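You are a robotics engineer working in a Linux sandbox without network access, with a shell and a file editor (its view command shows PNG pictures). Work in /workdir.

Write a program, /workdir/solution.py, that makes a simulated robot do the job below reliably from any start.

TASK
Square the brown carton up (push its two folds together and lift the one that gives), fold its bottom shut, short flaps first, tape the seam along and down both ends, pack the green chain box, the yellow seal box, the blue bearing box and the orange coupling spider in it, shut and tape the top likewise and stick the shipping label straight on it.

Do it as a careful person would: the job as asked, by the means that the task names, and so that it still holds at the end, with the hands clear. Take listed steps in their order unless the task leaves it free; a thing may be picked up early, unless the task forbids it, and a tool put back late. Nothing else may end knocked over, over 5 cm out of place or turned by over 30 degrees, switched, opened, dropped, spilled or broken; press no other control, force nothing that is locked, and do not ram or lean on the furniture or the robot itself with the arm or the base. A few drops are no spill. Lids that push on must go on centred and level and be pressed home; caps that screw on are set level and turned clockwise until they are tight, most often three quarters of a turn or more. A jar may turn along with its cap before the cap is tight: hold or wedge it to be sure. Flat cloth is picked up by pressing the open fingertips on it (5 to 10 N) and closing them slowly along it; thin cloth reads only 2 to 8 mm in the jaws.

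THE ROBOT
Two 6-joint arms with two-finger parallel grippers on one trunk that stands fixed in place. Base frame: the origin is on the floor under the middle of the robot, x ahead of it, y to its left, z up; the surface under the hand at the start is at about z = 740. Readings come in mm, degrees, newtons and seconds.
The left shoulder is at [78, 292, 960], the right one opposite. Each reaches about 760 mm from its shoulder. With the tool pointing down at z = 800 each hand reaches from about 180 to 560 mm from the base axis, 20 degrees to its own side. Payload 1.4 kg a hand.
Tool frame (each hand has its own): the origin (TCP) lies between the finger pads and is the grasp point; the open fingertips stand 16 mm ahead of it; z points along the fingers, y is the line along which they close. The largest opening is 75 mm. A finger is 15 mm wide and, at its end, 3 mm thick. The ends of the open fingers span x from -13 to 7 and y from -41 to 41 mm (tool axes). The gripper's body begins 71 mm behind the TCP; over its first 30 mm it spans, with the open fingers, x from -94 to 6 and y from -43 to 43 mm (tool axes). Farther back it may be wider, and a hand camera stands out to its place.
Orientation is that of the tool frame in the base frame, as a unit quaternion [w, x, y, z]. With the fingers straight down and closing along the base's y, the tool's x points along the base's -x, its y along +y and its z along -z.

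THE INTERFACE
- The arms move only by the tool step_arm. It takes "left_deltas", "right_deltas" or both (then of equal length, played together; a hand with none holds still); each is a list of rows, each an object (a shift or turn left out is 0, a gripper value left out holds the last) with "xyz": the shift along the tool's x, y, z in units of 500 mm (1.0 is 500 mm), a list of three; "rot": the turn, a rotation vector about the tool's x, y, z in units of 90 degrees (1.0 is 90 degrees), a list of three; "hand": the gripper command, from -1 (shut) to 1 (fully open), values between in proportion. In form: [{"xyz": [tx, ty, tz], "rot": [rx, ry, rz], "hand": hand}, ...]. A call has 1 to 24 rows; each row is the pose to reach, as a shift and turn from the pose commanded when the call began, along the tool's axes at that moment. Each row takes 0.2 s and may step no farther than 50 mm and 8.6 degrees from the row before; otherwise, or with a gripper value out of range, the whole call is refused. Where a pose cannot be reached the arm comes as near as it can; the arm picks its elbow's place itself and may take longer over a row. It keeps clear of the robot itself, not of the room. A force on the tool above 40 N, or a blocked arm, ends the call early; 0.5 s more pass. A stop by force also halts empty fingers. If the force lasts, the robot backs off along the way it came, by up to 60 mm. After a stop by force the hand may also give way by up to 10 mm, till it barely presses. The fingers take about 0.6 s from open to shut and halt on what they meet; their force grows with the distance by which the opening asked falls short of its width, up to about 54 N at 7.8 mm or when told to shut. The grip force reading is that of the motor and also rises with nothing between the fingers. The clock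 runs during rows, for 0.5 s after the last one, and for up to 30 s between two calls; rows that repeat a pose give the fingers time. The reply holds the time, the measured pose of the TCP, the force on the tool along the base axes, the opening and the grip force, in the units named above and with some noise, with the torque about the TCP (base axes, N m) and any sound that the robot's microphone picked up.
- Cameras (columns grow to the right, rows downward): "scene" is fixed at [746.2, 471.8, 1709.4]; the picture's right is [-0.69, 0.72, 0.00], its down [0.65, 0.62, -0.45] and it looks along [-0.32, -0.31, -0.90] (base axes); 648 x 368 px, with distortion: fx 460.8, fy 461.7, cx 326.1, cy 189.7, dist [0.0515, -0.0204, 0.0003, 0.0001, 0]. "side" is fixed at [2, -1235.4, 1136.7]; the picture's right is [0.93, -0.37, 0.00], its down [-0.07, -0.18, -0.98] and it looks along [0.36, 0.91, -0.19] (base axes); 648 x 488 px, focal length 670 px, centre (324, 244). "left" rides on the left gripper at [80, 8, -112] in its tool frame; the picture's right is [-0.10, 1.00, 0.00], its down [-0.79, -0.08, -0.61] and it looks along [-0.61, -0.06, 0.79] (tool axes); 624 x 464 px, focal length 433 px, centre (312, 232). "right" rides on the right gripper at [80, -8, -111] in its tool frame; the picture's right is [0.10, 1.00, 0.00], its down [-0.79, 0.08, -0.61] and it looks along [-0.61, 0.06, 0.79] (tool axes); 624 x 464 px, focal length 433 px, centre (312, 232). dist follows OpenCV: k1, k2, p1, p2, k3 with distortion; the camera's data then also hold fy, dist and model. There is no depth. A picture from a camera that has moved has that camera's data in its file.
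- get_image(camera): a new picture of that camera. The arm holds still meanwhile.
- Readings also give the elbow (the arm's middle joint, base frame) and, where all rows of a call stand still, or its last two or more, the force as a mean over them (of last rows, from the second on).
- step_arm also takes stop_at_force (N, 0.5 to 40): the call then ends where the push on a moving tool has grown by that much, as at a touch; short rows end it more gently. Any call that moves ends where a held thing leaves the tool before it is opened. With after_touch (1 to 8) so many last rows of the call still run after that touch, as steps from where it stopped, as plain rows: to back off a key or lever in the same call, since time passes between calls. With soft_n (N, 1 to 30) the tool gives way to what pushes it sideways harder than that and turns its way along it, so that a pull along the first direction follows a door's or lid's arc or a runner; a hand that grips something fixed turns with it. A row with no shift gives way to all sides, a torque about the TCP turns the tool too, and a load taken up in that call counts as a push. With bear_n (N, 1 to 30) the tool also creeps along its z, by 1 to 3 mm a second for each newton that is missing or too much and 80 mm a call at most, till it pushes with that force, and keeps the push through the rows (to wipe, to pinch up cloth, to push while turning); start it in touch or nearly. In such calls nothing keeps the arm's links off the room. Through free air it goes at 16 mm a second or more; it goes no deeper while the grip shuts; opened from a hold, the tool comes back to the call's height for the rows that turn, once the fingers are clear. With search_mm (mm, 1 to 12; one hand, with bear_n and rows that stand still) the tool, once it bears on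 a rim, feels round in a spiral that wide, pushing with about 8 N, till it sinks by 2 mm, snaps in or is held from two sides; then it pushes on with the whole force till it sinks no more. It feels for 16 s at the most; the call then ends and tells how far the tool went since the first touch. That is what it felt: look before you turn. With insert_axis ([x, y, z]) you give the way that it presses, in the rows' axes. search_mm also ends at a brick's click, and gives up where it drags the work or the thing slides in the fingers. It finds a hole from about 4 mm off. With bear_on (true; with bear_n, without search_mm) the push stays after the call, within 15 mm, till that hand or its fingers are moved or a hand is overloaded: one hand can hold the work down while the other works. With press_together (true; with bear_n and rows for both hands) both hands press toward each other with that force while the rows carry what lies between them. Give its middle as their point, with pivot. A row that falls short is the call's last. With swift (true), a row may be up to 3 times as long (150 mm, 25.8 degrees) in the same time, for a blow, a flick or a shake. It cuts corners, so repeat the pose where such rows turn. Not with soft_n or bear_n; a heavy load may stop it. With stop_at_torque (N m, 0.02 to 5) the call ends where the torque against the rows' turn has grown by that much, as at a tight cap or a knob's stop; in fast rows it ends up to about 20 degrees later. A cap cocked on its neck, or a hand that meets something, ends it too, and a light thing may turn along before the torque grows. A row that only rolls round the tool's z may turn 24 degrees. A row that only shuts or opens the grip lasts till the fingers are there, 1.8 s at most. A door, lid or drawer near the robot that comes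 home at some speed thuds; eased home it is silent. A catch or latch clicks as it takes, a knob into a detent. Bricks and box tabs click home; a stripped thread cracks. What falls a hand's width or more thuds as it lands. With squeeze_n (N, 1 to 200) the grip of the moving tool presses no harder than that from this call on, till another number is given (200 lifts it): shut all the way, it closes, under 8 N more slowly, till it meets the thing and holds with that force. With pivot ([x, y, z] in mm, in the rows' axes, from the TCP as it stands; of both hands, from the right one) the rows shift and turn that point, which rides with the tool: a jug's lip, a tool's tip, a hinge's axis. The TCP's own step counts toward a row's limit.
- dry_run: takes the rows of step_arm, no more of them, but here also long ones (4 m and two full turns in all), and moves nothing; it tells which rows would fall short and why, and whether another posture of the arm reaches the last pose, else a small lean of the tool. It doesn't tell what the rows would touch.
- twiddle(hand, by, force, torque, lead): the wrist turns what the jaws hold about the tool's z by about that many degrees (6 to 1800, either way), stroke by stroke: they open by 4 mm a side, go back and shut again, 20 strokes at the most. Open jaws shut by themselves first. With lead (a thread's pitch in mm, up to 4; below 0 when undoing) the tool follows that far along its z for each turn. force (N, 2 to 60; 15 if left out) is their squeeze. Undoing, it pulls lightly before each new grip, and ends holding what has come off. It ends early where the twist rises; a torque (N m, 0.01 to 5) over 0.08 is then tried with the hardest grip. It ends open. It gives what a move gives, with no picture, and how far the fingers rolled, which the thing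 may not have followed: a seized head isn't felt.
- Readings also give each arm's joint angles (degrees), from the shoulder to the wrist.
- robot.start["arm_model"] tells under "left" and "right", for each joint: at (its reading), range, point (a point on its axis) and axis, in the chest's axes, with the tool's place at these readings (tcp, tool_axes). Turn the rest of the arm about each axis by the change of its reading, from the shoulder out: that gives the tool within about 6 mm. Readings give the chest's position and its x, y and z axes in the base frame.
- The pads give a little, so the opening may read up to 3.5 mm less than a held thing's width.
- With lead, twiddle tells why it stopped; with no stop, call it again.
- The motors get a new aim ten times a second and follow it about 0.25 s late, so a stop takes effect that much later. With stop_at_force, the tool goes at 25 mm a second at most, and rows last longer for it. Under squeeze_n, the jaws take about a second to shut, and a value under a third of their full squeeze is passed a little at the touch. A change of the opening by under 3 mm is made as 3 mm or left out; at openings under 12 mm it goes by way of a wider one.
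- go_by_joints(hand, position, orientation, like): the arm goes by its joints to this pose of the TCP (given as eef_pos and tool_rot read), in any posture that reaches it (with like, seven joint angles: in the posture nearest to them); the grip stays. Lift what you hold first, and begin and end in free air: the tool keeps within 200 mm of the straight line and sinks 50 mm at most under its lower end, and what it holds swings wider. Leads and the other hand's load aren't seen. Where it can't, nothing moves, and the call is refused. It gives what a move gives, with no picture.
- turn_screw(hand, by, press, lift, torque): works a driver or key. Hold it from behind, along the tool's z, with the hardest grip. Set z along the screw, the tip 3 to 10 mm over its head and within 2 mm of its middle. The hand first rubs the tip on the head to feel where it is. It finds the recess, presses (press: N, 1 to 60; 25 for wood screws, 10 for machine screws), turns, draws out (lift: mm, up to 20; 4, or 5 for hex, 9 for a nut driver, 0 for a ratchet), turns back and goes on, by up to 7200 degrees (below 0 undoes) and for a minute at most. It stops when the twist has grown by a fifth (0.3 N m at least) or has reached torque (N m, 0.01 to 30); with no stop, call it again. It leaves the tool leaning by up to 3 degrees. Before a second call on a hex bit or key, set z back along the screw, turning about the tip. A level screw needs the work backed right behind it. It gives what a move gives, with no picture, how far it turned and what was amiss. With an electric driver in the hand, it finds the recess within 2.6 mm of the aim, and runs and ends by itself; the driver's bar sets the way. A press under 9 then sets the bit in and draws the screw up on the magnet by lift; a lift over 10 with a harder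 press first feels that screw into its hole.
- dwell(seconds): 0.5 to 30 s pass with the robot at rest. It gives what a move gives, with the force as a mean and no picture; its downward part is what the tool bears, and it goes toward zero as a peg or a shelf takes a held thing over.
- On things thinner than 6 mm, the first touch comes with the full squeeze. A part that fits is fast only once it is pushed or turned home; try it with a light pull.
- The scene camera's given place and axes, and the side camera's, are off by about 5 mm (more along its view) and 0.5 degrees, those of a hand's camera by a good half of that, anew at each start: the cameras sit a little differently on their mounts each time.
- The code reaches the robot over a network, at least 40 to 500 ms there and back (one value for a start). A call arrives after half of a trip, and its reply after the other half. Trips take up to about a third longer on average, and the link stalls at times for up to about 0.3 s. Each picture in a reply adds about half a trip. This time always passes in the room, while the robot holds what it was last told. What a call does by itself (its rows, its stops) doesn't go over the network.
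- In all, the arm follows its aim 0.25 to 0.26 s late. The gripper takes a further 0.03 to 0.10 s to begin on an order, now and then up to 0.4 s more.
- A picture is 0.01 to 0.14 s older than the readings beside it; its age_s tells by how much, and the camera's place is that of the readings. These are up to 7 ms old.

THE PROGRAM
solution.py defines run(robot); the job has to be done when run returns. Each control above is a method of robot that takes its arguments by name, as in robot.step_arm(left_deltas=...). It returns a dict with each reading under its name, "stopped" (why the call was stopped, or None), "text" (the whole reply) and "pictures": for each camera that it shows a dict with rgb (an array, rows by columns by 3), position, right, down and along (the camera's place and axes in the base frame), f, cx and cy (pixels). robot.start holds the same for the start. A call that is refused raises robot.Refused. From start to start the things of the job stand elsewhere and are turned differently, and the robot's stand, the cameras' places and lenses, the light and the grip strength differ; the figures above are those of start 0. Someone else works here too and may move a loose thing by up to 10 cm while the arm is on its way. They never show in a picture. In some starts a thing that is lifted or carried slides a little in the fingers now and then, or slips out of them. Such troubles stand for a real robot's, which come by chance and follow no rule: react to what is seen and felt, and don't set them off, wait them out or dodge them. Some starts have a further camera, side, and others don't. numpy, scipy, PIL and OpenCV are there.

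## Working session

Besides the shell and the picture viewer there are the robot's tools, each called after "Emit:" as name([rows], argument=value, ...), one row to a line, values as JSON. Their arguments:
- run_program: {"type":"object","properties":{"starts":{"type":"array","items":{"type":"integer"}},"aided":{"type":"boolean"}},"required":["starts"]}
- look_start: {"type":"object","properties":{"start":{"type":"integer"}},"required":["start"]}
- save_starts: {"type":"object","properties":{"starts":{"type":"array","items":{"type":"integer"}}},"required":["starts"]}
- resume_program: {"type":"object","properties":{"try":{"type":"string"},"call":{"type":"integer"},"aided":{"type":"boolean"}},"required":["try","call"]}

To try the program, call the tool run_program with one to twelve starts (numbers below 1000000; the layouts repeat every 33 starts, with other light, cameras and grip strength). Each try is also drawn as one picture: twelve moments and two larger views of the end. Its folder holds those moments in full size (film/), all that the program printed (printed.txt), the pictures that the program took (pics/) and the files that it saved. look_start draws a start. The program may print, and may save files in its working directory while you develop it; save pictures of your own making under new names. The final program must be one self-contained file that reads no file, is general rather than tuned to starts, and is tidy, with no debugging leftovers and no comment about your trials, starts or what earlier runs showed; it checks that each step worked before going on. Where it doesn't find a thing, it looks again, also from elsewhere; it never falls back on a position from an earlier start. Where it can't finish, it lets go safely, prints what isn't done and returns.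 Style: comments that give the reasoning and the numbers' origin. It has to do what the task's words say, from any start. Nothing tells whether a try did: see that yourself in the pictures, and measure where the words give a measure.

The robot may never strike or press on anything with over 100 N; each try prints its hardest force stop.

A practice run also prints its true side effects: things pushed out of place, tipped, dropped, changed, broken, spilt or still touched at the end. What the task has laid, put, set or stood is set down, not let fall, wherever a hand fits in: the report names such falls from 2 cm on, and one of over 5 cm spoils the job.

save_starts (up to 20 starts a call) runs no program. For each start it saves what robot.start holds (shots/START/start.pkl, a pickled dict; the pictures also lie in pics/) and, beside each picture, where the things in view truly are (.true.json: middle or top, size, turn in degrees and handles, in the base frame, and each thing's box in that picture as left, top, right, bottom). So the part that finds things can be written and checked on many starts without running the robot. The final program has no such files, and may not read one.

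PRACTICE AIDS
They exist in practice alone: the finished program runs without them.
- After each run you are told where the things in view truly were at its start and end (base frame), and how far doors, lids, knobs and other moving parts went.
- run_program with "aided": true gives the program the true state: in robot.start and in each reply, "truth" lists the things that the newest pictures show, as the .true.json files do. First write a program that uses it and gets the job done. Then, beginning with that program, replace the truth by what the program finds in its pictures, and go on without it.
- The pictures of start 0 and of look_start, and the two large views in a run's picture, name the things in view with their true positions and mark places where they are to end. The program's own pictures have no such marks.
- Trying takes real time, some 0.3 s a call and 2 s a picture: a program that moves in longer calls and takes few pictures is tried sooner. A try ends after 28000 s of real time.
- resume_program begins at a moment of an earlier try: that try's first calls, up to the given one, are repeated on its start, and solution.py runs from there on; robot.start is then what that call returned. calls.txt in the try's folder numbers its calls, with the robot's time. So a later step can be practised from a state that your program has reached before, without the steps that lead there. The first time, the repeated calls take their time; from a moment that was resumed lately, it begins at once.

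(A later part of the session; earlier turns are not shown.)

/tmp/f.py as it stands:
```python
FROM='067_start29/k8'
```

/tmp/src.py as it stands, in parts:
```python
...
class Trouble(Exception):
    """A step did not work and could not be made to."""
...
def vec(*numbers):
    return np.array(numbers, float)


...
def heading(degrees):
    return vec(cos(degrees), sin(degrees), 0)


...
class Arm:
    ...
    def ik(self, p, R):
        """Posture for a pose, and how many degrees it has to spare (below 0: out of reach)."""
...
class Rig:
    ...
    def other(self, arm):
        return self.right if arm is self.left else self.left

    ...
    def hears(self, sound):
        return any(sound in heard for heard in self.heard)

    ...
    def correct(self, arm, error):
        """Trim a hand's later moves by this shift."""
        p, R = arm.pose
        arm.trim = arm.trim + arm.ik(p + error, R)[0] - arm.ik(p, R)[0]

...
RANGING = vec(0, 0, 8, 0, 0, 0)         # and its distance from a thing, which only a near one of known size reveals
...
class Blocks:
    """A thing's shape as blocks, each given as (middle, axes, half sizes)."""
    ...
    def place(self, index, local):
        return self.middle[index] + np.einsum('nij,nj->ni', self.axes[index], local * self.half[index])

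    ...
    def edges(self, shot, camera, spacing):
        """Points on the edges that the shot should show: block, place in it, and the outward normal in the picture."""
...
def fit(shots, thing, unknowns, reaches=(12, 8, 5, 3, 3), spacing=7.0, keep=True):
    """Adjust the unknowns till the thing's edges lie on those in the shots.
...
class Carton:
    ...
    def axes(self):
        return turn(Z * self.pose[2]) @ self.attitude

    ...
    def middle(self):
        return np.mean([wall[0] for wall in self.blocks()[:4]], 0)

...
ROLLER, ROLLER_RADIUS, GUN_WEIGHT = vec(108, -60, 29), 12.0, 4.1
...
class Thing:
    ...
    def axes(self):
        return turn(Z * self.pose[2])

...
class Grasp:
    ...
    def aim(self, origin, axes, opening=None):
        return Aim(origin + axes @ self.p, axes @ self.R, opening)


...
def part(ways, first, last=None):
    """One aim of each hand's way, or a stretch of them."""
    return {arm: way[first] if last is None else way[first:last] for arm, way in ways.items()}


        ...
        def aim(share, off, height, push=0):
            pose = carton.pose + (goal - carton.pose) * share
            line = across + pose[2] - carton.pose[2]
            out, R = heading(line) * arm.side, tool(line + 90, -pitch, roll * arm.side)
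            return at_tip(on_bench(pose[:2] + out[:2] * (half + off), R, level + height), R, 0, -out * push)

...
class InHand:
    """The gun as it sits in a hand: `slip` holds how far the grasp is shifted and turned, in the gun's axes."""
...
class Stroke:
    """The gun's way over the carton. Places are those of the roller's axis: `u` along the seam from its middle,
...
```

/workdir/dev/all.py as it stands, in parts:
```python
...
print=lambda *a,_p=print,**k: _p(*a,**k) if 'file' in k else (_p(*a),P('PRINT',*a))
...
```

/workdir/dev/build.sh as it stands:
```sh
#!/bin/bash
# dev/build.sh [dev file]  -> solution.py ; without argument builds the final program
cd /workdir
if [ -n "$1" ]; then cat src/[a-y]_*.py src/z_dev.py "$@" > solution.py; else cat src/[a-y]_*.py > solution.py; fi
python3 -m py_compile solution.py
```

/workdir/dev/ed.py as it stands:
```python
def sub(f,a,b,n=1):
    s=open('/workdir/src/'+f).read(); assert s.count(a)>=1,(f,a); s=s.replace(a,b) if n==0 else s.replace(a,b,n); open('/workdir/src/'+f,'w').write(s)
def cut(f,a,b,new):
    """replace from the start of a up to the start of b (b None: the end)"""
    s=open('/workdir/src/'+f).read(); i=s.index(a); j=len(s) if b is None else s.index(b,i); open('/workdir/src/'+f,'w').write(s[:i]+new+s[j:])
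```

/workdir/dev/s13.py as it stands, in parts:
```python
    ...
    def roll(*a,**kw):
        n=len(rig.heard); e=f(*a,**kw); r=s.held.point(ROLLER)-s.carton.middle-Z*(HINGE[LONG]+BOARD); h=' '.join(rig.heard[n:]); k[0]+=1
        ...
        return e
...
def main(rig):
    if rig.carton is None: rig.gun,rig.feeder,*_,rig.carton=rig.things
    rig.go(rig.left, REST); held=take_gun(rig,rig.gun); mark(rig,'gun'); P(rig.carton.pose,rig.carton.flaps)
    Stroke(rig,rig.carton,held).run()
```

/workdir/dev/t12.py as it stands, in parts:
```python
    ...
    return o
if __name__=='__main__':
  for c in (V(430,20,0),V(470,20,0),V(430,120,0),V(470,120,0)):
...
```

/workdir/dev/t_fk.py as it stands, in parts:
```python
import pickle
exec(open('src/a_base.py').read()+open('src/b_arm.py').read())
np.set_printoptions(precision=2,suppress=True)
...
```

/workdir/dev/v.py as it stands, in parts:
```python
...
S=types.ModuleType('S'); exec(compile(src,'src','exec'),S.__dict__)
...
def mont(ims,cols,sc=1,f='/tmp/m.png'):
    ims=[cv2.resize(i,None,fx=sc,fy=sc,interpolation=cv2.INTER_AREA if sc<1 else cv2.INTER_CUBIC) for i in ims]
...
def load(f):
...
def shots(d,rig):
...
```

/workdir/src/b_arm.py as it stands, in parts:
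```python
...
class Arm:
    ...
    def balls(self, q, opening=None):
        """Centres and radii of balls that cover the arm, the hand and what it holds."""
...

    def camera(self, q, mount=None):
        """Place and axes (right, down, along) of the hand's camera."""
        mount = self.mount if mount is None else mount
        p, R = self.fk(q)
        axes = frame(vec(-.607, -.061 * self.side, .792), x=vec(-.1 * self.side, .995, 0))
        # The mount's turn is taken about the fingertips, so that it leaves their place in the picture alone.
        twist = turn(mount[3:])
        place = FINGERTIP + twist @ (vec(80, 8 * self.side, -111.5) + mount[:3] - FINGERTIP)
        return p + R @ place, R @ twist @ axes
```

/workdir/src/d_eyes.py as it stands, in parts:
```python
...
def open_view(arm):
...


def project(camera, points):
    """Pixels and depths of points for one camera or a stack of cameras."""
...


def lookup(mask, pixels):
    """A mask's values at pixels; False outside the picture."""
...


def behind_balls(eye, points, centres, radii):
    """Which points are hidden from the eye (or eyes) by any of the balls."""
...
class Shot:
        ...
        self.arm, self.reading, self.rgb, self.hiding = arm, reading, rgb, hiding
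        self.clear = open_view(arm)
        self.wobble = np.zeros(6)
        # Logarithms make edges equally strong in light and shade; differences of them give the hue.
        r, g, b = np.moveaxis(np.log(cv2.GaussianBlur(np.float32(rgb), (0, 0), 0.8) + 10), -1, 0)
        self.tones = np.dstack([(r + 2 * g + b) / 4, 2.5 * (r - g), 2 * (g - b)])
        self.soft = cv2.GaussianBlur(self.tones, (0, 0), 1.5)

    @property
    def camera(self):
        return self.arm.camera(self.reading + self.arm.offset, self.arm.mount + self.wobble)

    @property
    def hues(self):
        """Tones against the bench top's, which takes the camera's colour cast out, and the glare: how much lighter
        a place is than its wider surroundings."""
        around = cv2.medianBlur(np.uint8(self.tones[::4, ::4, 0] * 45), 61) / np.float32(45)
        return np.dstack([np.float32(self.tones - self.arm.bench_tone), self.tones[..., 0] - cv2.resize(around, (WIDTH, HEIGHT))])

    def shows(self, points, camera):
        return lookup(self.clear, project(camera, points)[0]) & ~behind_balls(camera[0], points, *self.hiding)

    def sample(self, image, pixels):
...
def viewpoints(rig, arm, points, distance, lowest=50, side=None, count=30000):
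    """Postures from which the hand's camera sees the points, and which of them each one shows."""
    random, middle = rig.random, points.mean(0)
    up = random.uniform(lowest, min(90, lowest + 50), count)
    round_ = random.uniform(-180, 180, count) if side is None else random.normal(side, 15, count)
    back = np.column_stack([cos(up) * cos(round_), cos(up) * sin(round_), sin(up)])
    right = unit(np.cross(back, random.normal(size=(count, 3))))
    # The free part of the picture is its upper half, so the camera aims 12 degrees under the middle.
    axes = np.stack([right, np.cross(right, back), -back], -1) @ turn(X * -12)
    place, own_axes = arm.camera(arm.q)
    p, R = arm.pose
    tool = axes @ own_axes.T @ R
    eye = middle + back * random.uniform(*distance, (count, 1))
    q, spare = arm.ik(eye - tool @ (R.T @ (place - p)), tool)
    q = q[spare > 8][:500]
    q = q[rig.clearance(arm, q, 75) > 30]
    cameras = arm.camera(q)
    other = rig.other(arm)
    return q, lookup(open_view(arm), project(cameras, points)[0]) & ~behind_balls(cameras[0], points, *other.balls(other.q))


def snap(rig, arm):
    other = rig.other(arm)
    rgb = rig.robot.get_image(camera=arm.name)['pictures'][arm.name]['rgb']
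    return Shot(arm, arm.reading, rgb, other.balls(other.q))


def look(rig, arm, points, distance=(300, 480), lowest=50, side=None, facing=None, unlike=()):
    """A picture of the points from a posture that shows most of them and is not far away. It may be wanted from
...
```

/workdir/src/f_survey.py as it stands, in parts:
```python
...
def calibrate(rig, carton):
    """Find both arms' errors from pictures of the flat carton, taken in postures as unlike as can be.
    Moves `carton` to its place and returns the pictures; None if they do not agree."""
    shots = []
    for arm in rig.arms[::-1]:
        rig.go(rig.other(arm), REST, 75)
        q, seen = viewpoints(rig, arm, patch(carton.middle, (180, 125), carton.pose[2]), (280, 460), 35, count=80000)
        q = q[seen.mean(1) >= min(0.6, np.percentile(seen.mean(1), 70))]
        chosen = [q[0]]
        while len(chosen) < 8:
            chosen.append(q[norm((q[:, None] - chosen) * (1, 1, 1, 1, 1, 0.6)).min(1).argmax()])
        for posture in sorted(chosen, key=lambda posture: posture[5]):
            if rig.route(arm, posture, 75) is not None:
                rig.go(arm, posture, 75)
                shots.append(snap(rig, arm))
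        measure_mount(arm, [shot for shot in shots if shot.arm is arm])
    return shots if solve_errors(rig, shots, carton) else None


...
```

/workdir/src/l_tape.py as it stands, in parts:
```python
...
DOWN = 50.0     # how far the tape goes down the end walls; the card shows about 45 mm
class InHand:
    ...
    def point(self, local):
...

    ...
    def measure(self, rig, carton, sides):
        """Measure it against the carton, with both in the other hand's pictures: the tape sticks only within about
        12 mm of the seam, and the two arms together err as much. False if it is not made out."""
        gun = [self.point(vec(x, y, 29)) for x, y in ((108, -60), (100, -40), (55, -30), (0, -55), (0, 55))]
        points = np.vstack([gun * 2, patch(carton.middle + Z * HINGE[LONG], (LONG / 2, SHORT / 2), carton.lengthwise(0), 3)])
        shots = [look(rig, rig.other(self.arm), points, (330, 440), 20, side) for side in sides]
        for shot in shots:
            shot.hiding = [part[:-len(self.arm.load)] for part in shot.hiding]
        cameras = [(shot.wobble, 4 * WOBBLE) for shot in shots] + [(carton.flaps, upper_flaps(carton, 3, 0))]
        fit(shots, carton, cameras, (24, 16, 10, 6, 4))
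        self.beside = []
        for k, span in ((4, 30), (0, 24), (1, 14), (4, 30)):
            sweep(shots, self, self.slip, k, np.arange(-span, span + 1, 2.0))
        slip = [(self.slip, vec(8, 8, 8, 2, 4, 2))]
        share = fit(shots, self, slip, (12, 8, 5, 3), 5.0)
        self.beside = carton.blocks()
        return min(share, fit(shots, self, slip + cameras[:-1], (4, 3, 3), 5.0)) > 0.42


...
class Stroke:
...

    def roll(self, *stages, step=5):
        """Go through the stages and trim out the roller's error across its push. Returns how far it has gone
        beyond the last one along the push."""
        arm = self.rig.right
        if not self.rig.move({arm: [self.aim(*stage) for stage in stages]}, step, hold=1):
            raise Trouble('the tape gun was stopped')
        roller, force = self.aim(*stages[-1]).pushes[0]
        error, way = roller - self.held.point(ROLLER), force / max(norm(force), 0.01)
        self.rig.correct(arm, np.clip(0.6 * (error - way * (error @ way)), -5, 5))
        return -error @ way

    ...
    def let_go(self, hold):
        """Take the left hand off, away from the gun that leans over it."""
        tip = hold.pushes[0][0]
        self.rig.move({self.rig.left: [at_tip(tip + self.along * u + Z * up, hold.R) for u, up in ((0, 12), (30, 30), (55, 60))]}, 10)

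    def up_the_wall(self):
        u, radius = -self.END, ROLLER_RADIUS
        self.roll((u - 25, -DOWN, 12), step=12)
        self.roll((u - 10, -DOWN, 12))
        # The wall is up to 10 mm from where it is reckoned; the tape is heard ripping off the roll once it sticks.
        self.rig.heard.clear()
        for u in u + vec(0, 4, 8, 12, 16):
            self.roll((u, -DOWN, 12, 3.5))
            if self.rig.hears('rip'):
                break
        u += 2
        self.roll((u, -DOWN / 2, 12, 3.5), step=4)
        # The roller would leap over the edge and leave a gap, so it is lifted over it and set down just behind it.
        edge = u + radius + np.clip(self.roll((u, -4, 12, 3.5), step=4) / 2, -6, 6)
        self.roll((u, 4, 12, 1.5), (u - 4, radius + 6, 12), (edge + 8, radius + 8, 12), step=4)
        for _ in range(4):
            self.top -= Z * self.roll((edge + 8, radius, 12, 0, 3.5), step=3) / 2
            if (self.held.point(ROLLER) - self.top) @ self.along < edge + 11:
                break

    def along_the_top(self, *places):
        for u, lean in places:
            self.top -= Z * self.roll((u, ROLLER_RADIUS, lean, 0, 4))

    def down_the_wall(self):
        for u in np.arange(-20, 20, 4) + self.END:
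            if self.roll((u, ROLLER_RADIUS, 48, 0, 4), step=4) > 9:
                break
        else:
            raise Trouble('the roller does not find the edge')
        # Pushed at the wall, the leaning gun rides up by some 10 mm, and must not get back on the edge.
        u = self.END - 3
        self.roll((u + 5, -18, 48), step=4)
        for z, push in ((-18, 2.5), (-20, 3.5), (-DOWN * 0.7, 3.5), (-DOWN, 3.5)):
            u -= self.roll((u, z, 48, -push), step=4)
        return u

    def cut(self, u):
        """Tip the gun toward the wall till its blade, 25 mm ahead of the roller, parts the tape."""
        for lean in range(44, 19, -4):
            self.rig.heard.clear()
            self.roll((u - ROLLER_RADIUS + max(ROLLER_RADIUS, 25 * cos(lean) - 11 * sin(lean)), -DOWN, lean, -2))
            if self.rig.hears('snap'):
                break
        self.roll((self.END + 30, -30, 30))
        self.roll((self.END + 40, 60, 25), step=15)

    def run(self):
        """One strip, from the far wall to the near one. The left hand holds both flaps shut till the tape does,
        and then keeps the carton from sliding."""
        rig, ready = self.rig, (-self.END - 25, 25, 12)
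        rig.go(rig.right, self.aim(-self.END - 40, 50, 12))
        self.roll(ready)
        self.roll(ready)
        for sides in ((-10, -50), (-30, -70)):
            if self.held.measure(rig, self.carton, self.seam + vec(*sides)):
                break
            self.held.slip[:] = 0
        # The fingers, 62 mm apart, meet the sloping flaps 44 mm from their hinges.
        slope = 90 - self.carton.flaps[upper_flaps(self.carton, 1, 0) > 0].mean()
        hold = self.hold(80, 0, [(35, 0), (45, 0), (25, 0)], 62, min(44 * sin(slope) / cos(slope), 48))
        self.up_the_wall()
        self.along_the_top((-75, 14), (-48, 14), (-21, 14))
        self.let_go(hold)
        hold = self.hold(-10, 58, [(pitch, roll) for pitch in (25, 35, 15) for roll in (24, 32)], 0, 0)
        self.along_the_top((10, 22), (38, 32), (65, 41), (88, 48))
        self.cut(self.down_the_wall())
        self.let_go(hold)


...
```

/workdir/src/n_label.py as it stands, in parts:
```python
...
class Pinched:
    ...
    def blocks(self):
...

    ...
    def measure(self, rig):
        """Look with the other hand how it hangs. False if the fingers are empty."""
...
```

View /workdir/runs/069_start29/film.png

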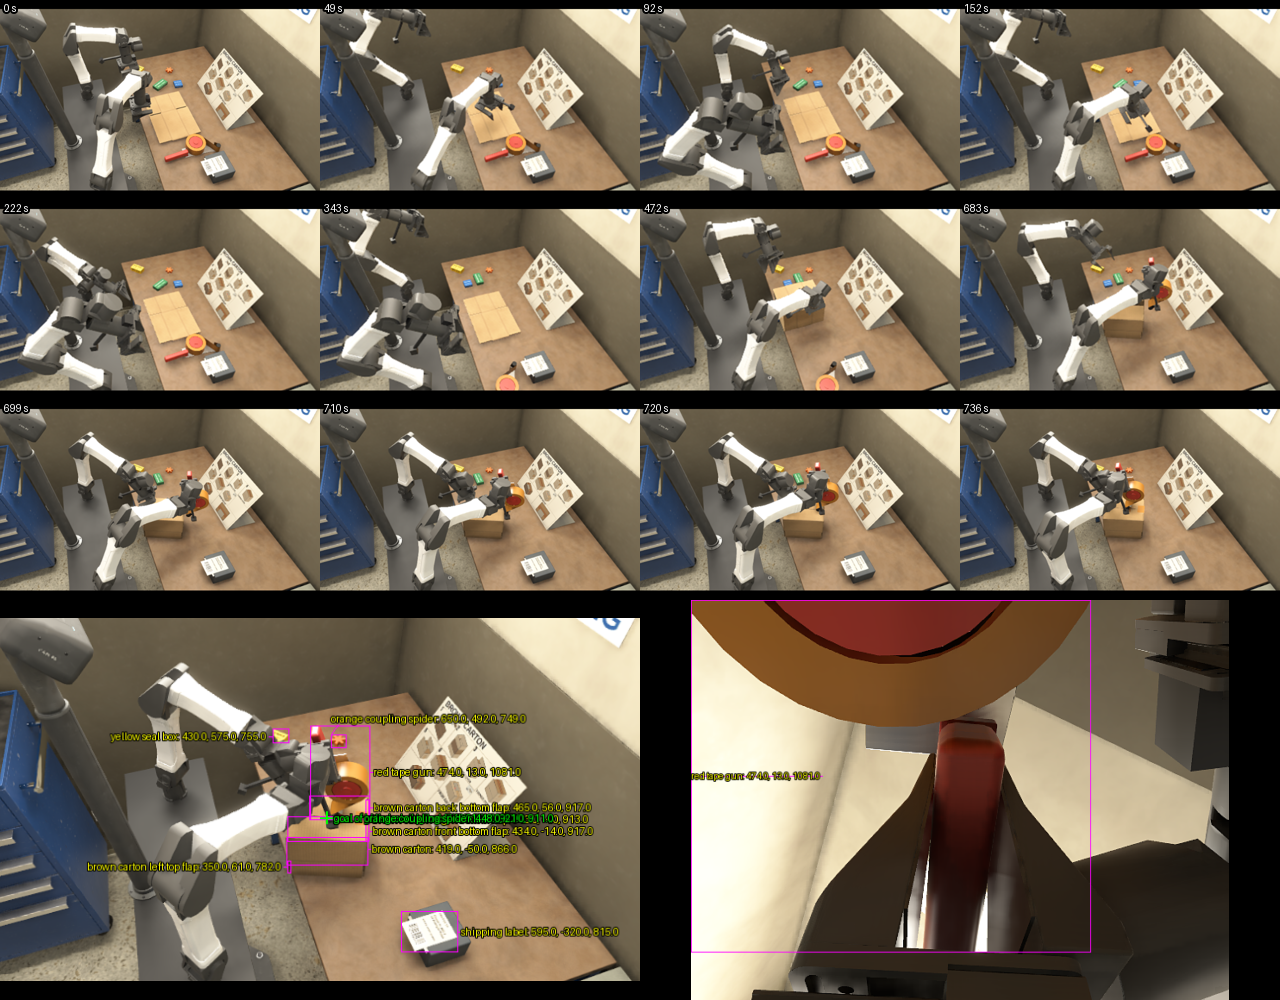

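```bash
cd /workdir && cat > /tmp/e.py <<'E'
import sys; sys.path.insert(0,'dev')
from ed import *
sub('b_arm.py','''    def camera(self, q, mount=None):''','''    @property
    def screen(self):
        """The balls that may hide things from the other hand's camera; what it holds is there to be seen."""
        centres, radii = self.balls(self.q)
        return centres[:26], radii[:26]

    def camera(self, q, mount=None):''')
sub('d_eyes.py','''    other = rig.other(arm)
    return q, lookup(open_view(arm), project(cameras, points)[0]) & ~behind_balls(cameras[0], points, *other.balls(other.q))''',
'''    return q, lookup(open_view(arm), project(cameras, points)[0]) & ~behind_balls(cameras[0], points, *rig.other(arm).screen)''')
sub('d_eyes.py','''    other = rig.other(arm)
    rgb = rig''','''    rgb = rig''')
sub('d_eyes.py','rgb, other.balls(other.q))','rgb, rig.other(arm).screen)')
sub('l_tape.py','''        shots = [look(rig, rig.other(self.arm), points, (330, 440), 20, side) for side in sides]
        for shot in shots:
            shot.hiding = [part[:-len(self.arm.load)] for part in shot.hiding]
''','''        shots = []
        for side in sides:
            shots.append(look(rig, rig.other(self.arm), points, (330, 440), 32, side, unlike=shots))
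''')
sub('l_tape.py','''only within about
        12 mm of the seam''','''only within about
        10 mm of the seam''')
sub('l_tape.py','(-self.END - 25, 25, 12)','(-self.END - 25, 40, 12)')
sub('l_tape.py','((-10, -50), (-30, -70))','((5, -35), (-10, -50))')
sub('l_tape.py','''        self.along_the_top((-75, 14), (-48, 14), (-21, 14))
''','''        self.along_the_top((-75, 14), (-48, 14))
''')
sub('l_tape.py','self.along_the_top((10, 22),','self.along_the_top((-20, 15), (10, 22),')
sub('l_tape.py','((0, 12), (30, 30), (55, 60))','((4, 10), (35, 24), (60, 55))')
cut('l_tape.py','    def up_the_wall','    def along_the_top','''    def asides(self):
        """Go on as before, then to either side of that, then as before again; each time with fresh ears."""
        for shift in (0, -8, 16, -8):
            self.top = self.top + heading(self.seam - 90) * shift
            self.rig.heard.clear()
            yield

    def up_the_wall(self):
        radius = ROLLER_RADIUS
        self.roll((-self.END - 25, -DOWN, 12), step=12)
        # The wall is up to 10 mm from where it is reckoned. The tape is heard ripping off the roll once it sticks;
        # a roller that is held back by 5 mm without that sound stands beside the middle.
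        for _ in self.asides():
            self.roll((-self.END - 14, -DOWN, 12))
            for u in vec(-3, 1, 5, 9, 13, 17) - self.END:
                if self.roll((u, -DOWN, 12, 3.5)) < -5 or self.rig.hears('rip'):
                    break
            if self.rig.hears('rip'):
                break
        u += 2
        self.roll((u, -DOWN / 2, 12, 3.5), step=4)
        # The roller would leap over the edge and leave a gap, so it is lifted over it and set down just behind it.
        edge = u + radius + np.clip(self.roll((u, -4, 12, 3.5), step=4) / 2, -6, 6)
        self.roll((u, 4, 12, 1.5), (u - 4, radius + 6, 12), (edge + 8, radius + 8, 12), step=4)
        for _ in range(4):
            self.top -= Z * self.roll((edge + 8, radius, 12, 0, 3.5), step=3, steer=0.2) / 2
            if (self.held.point(ROLLER) - self.top) @ self.along < edge + 11:
                break

''')
sub('l_tape.py','''    def roll(self, *stages, step=5):
        """Go through the stages and trim out the roller's error across its push. Returns how far it has gone
        beyond the last one along the push."""''','''    def roll(self, *stages, step=5, steer=0.6):
        """Go through the stages and trim out the roller's error across its push (sideways by the share `steer`).
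        Returns how far it has gone beyond the last one along the push."""''')
sub('l_tape.py','''        self.rig.correct(arm, np.clip(0.6 * (error - way * (error @ way)), -5, 5))
''','''        aside = heading(self.seam - 90)
        self.rig.correct(arm, np.clip(0.6 * (error - way * (error @ way)) + (steer - 0.6) * aside * (error @ aside), -5, 5))
''')
cut('l_tape.py','    def down_the_wall','    def cut(','''    def down_the_wall(self):
        for u in np.arange(-20, 20, 4) + self.END:
            if self.roll((u, ROLLER_RADIUS, 48, 0, 4), step=4, steer=0.1) > 9:
                break
        else:
            raise Trouble('the roller does not find the edge')
        # Pushed at the wall, the leaning gun rides up by some 10 mm, and must not get back on the edge.
        for _ in self.asides():
            u = self.END - 3
            self.roll((u + 5, -18, 48), step=4)
            for z, push in ((-18, 2.5), (-20, 3.5), (-DOWN * 0.7, 3.5), (-DOWN, 3.5)):
                u -= self.roll((u, z, 48, -push), step=4)
            if self.rig.hears('rip'):
                break
        return u

''')
E
python3 /tmp/e.py; grep -n "hiding" src/n_label.py; echo "FROM='069_start29/gun'" > /tmp/f.py
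sed -i "s/    rig.go(rig.left, REST); held=take_gun(rig,rig.gun); mark(rig,'gun'); P(rig.carton.pose,rig.carton.flaps)/    if not rig.right.held: rig.go(rig.left, REST); take_gun(rig,rig.gun); mark(rig,'gun')\n    held=InHand(rig.right,TAPING_GRASP)/" dev/s13.py; dev/build.sh dev/all.py dev/s13.py /tmp/f.py
```

```text
61:            shot.hiding = [part[:-len(self.arm.load)] for part in shot.hiding]
```

Emit:
resume_program(try="069_start29", call=343, aided=true)

```text
start 29: the program ran to its end; ended at 776 s after 68 calls; force stops 0; side effects: sp gun is still touched; picture: runs/070_start29/film.png
truly, at the start (base frame, mm): brown carton middle [515.0, 170.0, 742.0], turned -90.0 degrees; green chain box middle [538.0, 365.0, 752.0], turned 28.0 degrees; brown carton inside top [470.0, 170.0, 818.0], turned -90.0 degrees; yellow seal box middle [430.0, 575.0, 755.0], turned -48.0 degrees; blue bearing box middle [659.0, 335.0, 750.0], turned -6.0 degrees; orange coupling spider middle [650.0, 492.0, 749.0], turned 49.0 degrees; shipping label middle [595.0, -320.0, 815.0], turned -90.0 degrees; brown carton back bottom flap middle [426.0, 20.0, 751.0], turned to 0.0 degrees (shut 90.0, open 0.0); brown carton right bottom flap middle [430.0, -10.0, 744.0], turned to -0.0 degrees (shut 90.0, open 0.0); brown carton left bottom flap middle [430.0, 200.0, 748.0], turned to 0.0 degrees (shut 90.0, open 0.0); brown carton front bottom flap middle [426.0, 170.0, 742.0], turned to 0.0 degrees (shut 90.0, open 0.0); brown carton back wall middle [515.0, 20.0, 751.0], turned to 178.0 degrees (shut 90.0, open 0.0); brown carton right wall middle [515.0, -10.0, 744.0], turned to 2.0 degrees (shut 90.0, open 0.0); brown carton left wall middle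 [515.0, 200.0, 748.0], turned to 2.0 degrees (shut 90.0, open 0.0); red tape gun middle [533.0, -171.0, 769.0], turned 2.0 degrees; brown carton back top flap middle [604.0, 20.0, 751.0], turned to 0.0 degrees (shut 90.0, open 0.0)
truly, at the end (base frame, mm): brown carton middle [419.0, -51.0, 866.0], turned -22.0 degrees; brown carton inside top [448.0, 21.0, 911.0], turned -22.0 degrees; yellow seal box middle [430.0, 575.0, 755.0], turned -48.0 degrees; blue bearing box middle [460.0, 405.0, 750.0], turned 0.0 degrees; orange coupling spider middle [650.0, 492.0, 749.0], turned 49.0 degrees; shipping label middle [595.0, -320.0, 815.0], turned -90.0 degrees; red tape gun middle [287.0, 88.0, 1131.0], turned -15.0 degrees; brown carton back bottom flap middle [465.0, 55.0, 917.0], turned to 90.3 degrees (shut 90.0, open 0.0); brown carton left bottom flap middle [385.0, 45.0, 913.0], turned to 90.0 degrees (shut 90.0, open 0.0); brown carton back wall middle [479.0, 91.0, 866.0], turned to 91.2 degrees (shut 90.0, open 0.0); brown carton front bottom flap middle [433.0, -15.0, 917.0], turned to 90.3 degrees (shut 90.0, open 0.0); brown carton left wall middle [350.0, 60.0, 866.0], turned to 88.8 degrees (shut 90.0, open 0.0); brown carton right bottom flap middle [513.0, -5.0, 913.0], turned to 90.0 degrees (shut 90.0, open 0.0); brown carton right wall middle [548.0, -20.0, 866.0], turned to 88.8 degrees (shut 90.0, open 0.0); brown carton back top flap middle [479.0, 91.0, 778.0], turned to -0.7 degrees (shut 90.0, open 0.0); brown carton left top flap middle [350.0, 60.0, 782.0], turned to 0.0 degrees (shut 90.0, open 0.0)
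truly, parts that move: brown carton back bottom flap turns from 90 (shut) to 0 (open) degrees: 0 at the start, 0 to 90.3 on the way, 90.3 at the end; brown carton right bottom flap turns from 90 (shut) to 0 (open) degrees: -0 at the start, -0 to 90.1 on the way, 90 at the end; brown carton left bottom flap turns from 90 (shut) to 0 (open) degrees: 0 at the start, 0 to 90 on the way, 90 at the end; brown carton front bottom flap turns from 90 (shut) to 0 (open) degrees: 0 at the start, 0 to 90.3 on the way, 90.3 at the end; brown carton back wall turns from 90 (shut) to 0 (open) degrees: 178 at the start, 91 to 178 on the way, 91.2 at the end; brown carton right wall turns from 90 (shut) to 0 (open) degrees: 2 at the start, 2 to 89 on the way, 88.8 at the end; brown carton left wall turns from 90 (shut) to 0 (open) degrees: 2 at the start, 2 to 89 on the way, 88.8 at the end; brown carton back top flap turns from 90 (shut) to 0 (open) degrees: 0 at the start, -1.4 to 0 on the way, -0.7 at the end
```

```bash
cd /workdir && grep -v "line_up\|sight" runs/070_start29/log.txt | sed 's/ yaw 0//' | cut -c1-120 | paste - - | column -t -s$'\t'
```

```text
bash: column: command not found
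```

```bash
cd /workdir && grep -v "line_up\|sight" runs/070_start29/log.txt | sed 's/ yaw 0//; s/sway/s/; s/tilt/t/' | cut -c1-120 | tr '\n' '|'; sed -n 50,66p src/n_label.py
```

```text
   measure 351 True 0.69 [ 4.6  3.1  6.3 -2.2  2.3 -0.2]|before hold -143/8/52 s 1 t -0|hold [-5.2  4.1 27.4] [-6.8  3.8 -9.4] -140/10/52 s -2 t -0|360 -145/0/-47 -143/11/-38 s -2 t -2|362 -133/0/-50 |363 -118/0/-52 -123/9/-45 s -2 t -2|365 -117/0/-51* |366 -118/0/-26* -122/9/-20 s -2 t -2|368 -117/0/-5* |369 -99/0/20 -102/9/27 s -2 t -2|371 -96/-5/6* -99/7/14 s -3 t -1|373 -96/-4/4 -100/7/15 s -3 t -1|375 -99/-1/5 -102/12/14 s -3 t -2|377 -83/4/5* -85/14/15 s -3 t -2|379 -53/1/5* |before hold -55/11/15 s -1 t -3|hold [-2.7  2.  23.3] [-3.7  1.1 -4.6] -54/12/15 s -2 t -3|388 -19/0/6* -24/10/15 s -2 t -3|390 12/0/6** |391 41/0/6** 38/8/15 s -2 t -3|393 66/-2/6* |394 91/-3/6** 90/8/15 s -2 t -2|396 103/0/6 |397 119/-9/-12 121/-1/-9 s -2 t 1|399 122/0/-20 |400 116/1/-18* 121/13/-16 s -2 t -2|402 115/0/-19 |403 116/1/-31* 121/13/-27 s -2 t -3|405 115/0/-47* |406 117/1/-48S 121/13/-45 s -2 t -3|408 148/0/-30 |409 158/2/60 161/12/66 s -2 t -4|        path = [(self.slip[3], 0, 35, 0)] + [(angle, 0, 0, 0) for angle in np.linspace(self.slip[3], 12, 5)]
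        path += [(12, 12, 0, 12), (12, 30, 4, 12), (12, 50, 20, 12)]
        return [at_tip(far - heading(ahead) * (free * cos(angle) + back) + Z * (free * sin(angle) + up), R, opening)
                for angle, back, up, opening in path]

    def measure(self, rig):
        """Look with the other hand how it hangs. False if the fingers are empty."""
        p, R = self.arm.pose
        points = p + self.points(7) @ R.T
        for _ in range(3):
            shot = look(rig, rig.other(self.arm), points, (260, 360), 55, facing=R @ self.axes[:, 2])
            shot.hiding = [part[:-len(self.arm.load)] for part in shot.hiding]
            pixels = project(shot.camera, points[shot.shows(points, shot.camera)])[0]
            if len(pixels) > 20 and COLOURS['white'](*shot.sample(shot.hues, pixels[None])[0].T).mean() > 0.25:
                break
        else:
            return False
```

```bash
cd /workdir && sed -i '/shot.hiding = \[part/d' src/n_label.py && cat > dev/tgun.py <<'E'
import sys; sys.path.insert(0,'dev')
from v import *
from scipy.optimize import least_squares
def setup(d,pk_,lo,hi):
    rig=load(pk_); sh=shots(d,rig); ns=[n for n in sh if lo<n<hi]
    s=sh[ns[-1]]; arm=rig.right
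    def res(q): return (arm.balls(q,22)[0][:26]-s.hiding[0][:26]).ravel()
    held=S.InHand(arm,S.TAPING_GRASP); st=S.Stroke(rig,rig.carton,held); a=st.aim(-st.END-25,25,12)
    arm.reading=least_squares(res,arm.ik(a.p,a.R)[0]).x-arm.offset
    for n in ns: sh[n].hiding=[p[:26] for p in sh[n].hiding]
    L=iter([sh[n] for n in ns]); S.look=lambda *a,**k: next(L)
    return rig,held,st,[sh[n] for n in ns]
if __name__=='__main__':
    rig,held,st,sh=setup(sys.argv[1],sys.argv[2],int(sys.argv[3]),int(sys.argv[4]))
    r0=held.point(S.ROLLER)-st.top
    print(held.measure(rig,rig.carton,(0,0)),held.slip,[s.wobble for s in sh],rig.carton.flaps)
    r=held.point(S.ROLLER)-st.top; print([round(x@S.heading(st.seam-90),1) for x in (r0,r)])
    ims=[]
    for s in sh:
        u,v=S.project(s.camera,held.point(S.vec(60,-40,29))[None])[0][0].astype(int)
        big=cv2.resize(s.rgb,None,fx=2,fy=2,interpolation=cv2.INTER_CUBIC); b=S.Blocks(held.blocks()); i,l,n=b.edges(s,s.camera,3)
        for x,y in S.project(s.camera,b.place(i,l))[0]: cv2.circle(big,(int(2*x+1),int(2*y+1)),1,(0,255,255),-1)
        ims.append(cv2.copyMakeBorder(big,400,400,400,400,0)[2*v+80:2*v+720,2*u+60:2*u+740])
    mont(ims,2,1)
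E
python3 dev/tgun.py 070_start29 069_start29/gun 345 353
```

```text
True [ 3.4  0.9  5.8 -4.2  2.6  0.3] [array([-3.1,  0.8, -1.1, -0. , -0.1, -0.1]), array([-4.2,  2.1,  0.7,  0.2,  0.4,  0. ])] [50.1 84.7 49.  84.7 -0.  -0.1  1.7 -0.2]
[np.float64(0.2), np.float64(-0.1)]
```

View /tmp/m.png

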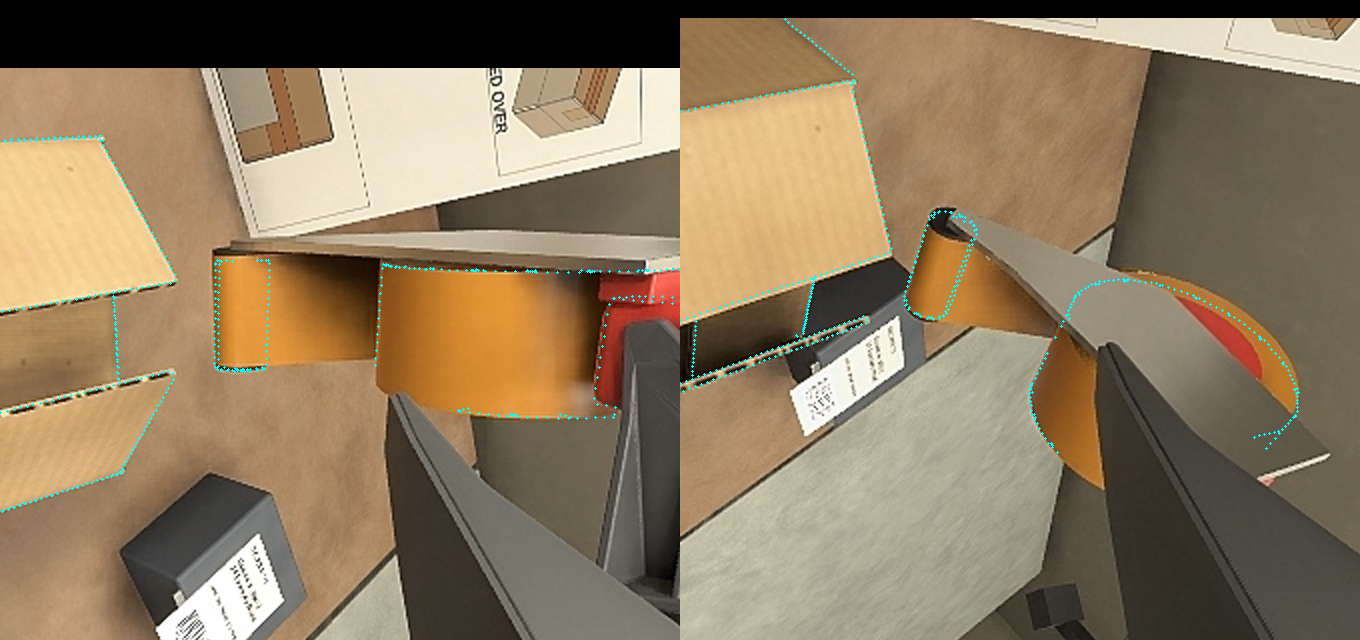

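```bash
cd /workdir && cat > /tmp/e.py <<'E'
import sys; sys.path.insert(0,'dev')
from ed import *
sub('l_tape.py','vec(8, 8, 8, 2, 4, 2)','vec(8, 8, 8, 0.7, 4, 1.5)')
sub('l_tape.py','''        self.up_the_wall()
''','''        # Standing on its flaps, the carton yields to that hand by some 4 mm.
        self.top -= heading(self.seam - 90) * 4 * (self.carton.axes[2, 2] > 0)
        self.up_the_wall()
''')
E
python3 /tmp/e.py; dev/build.sh dev/all.py
```

```text
(no output)
```

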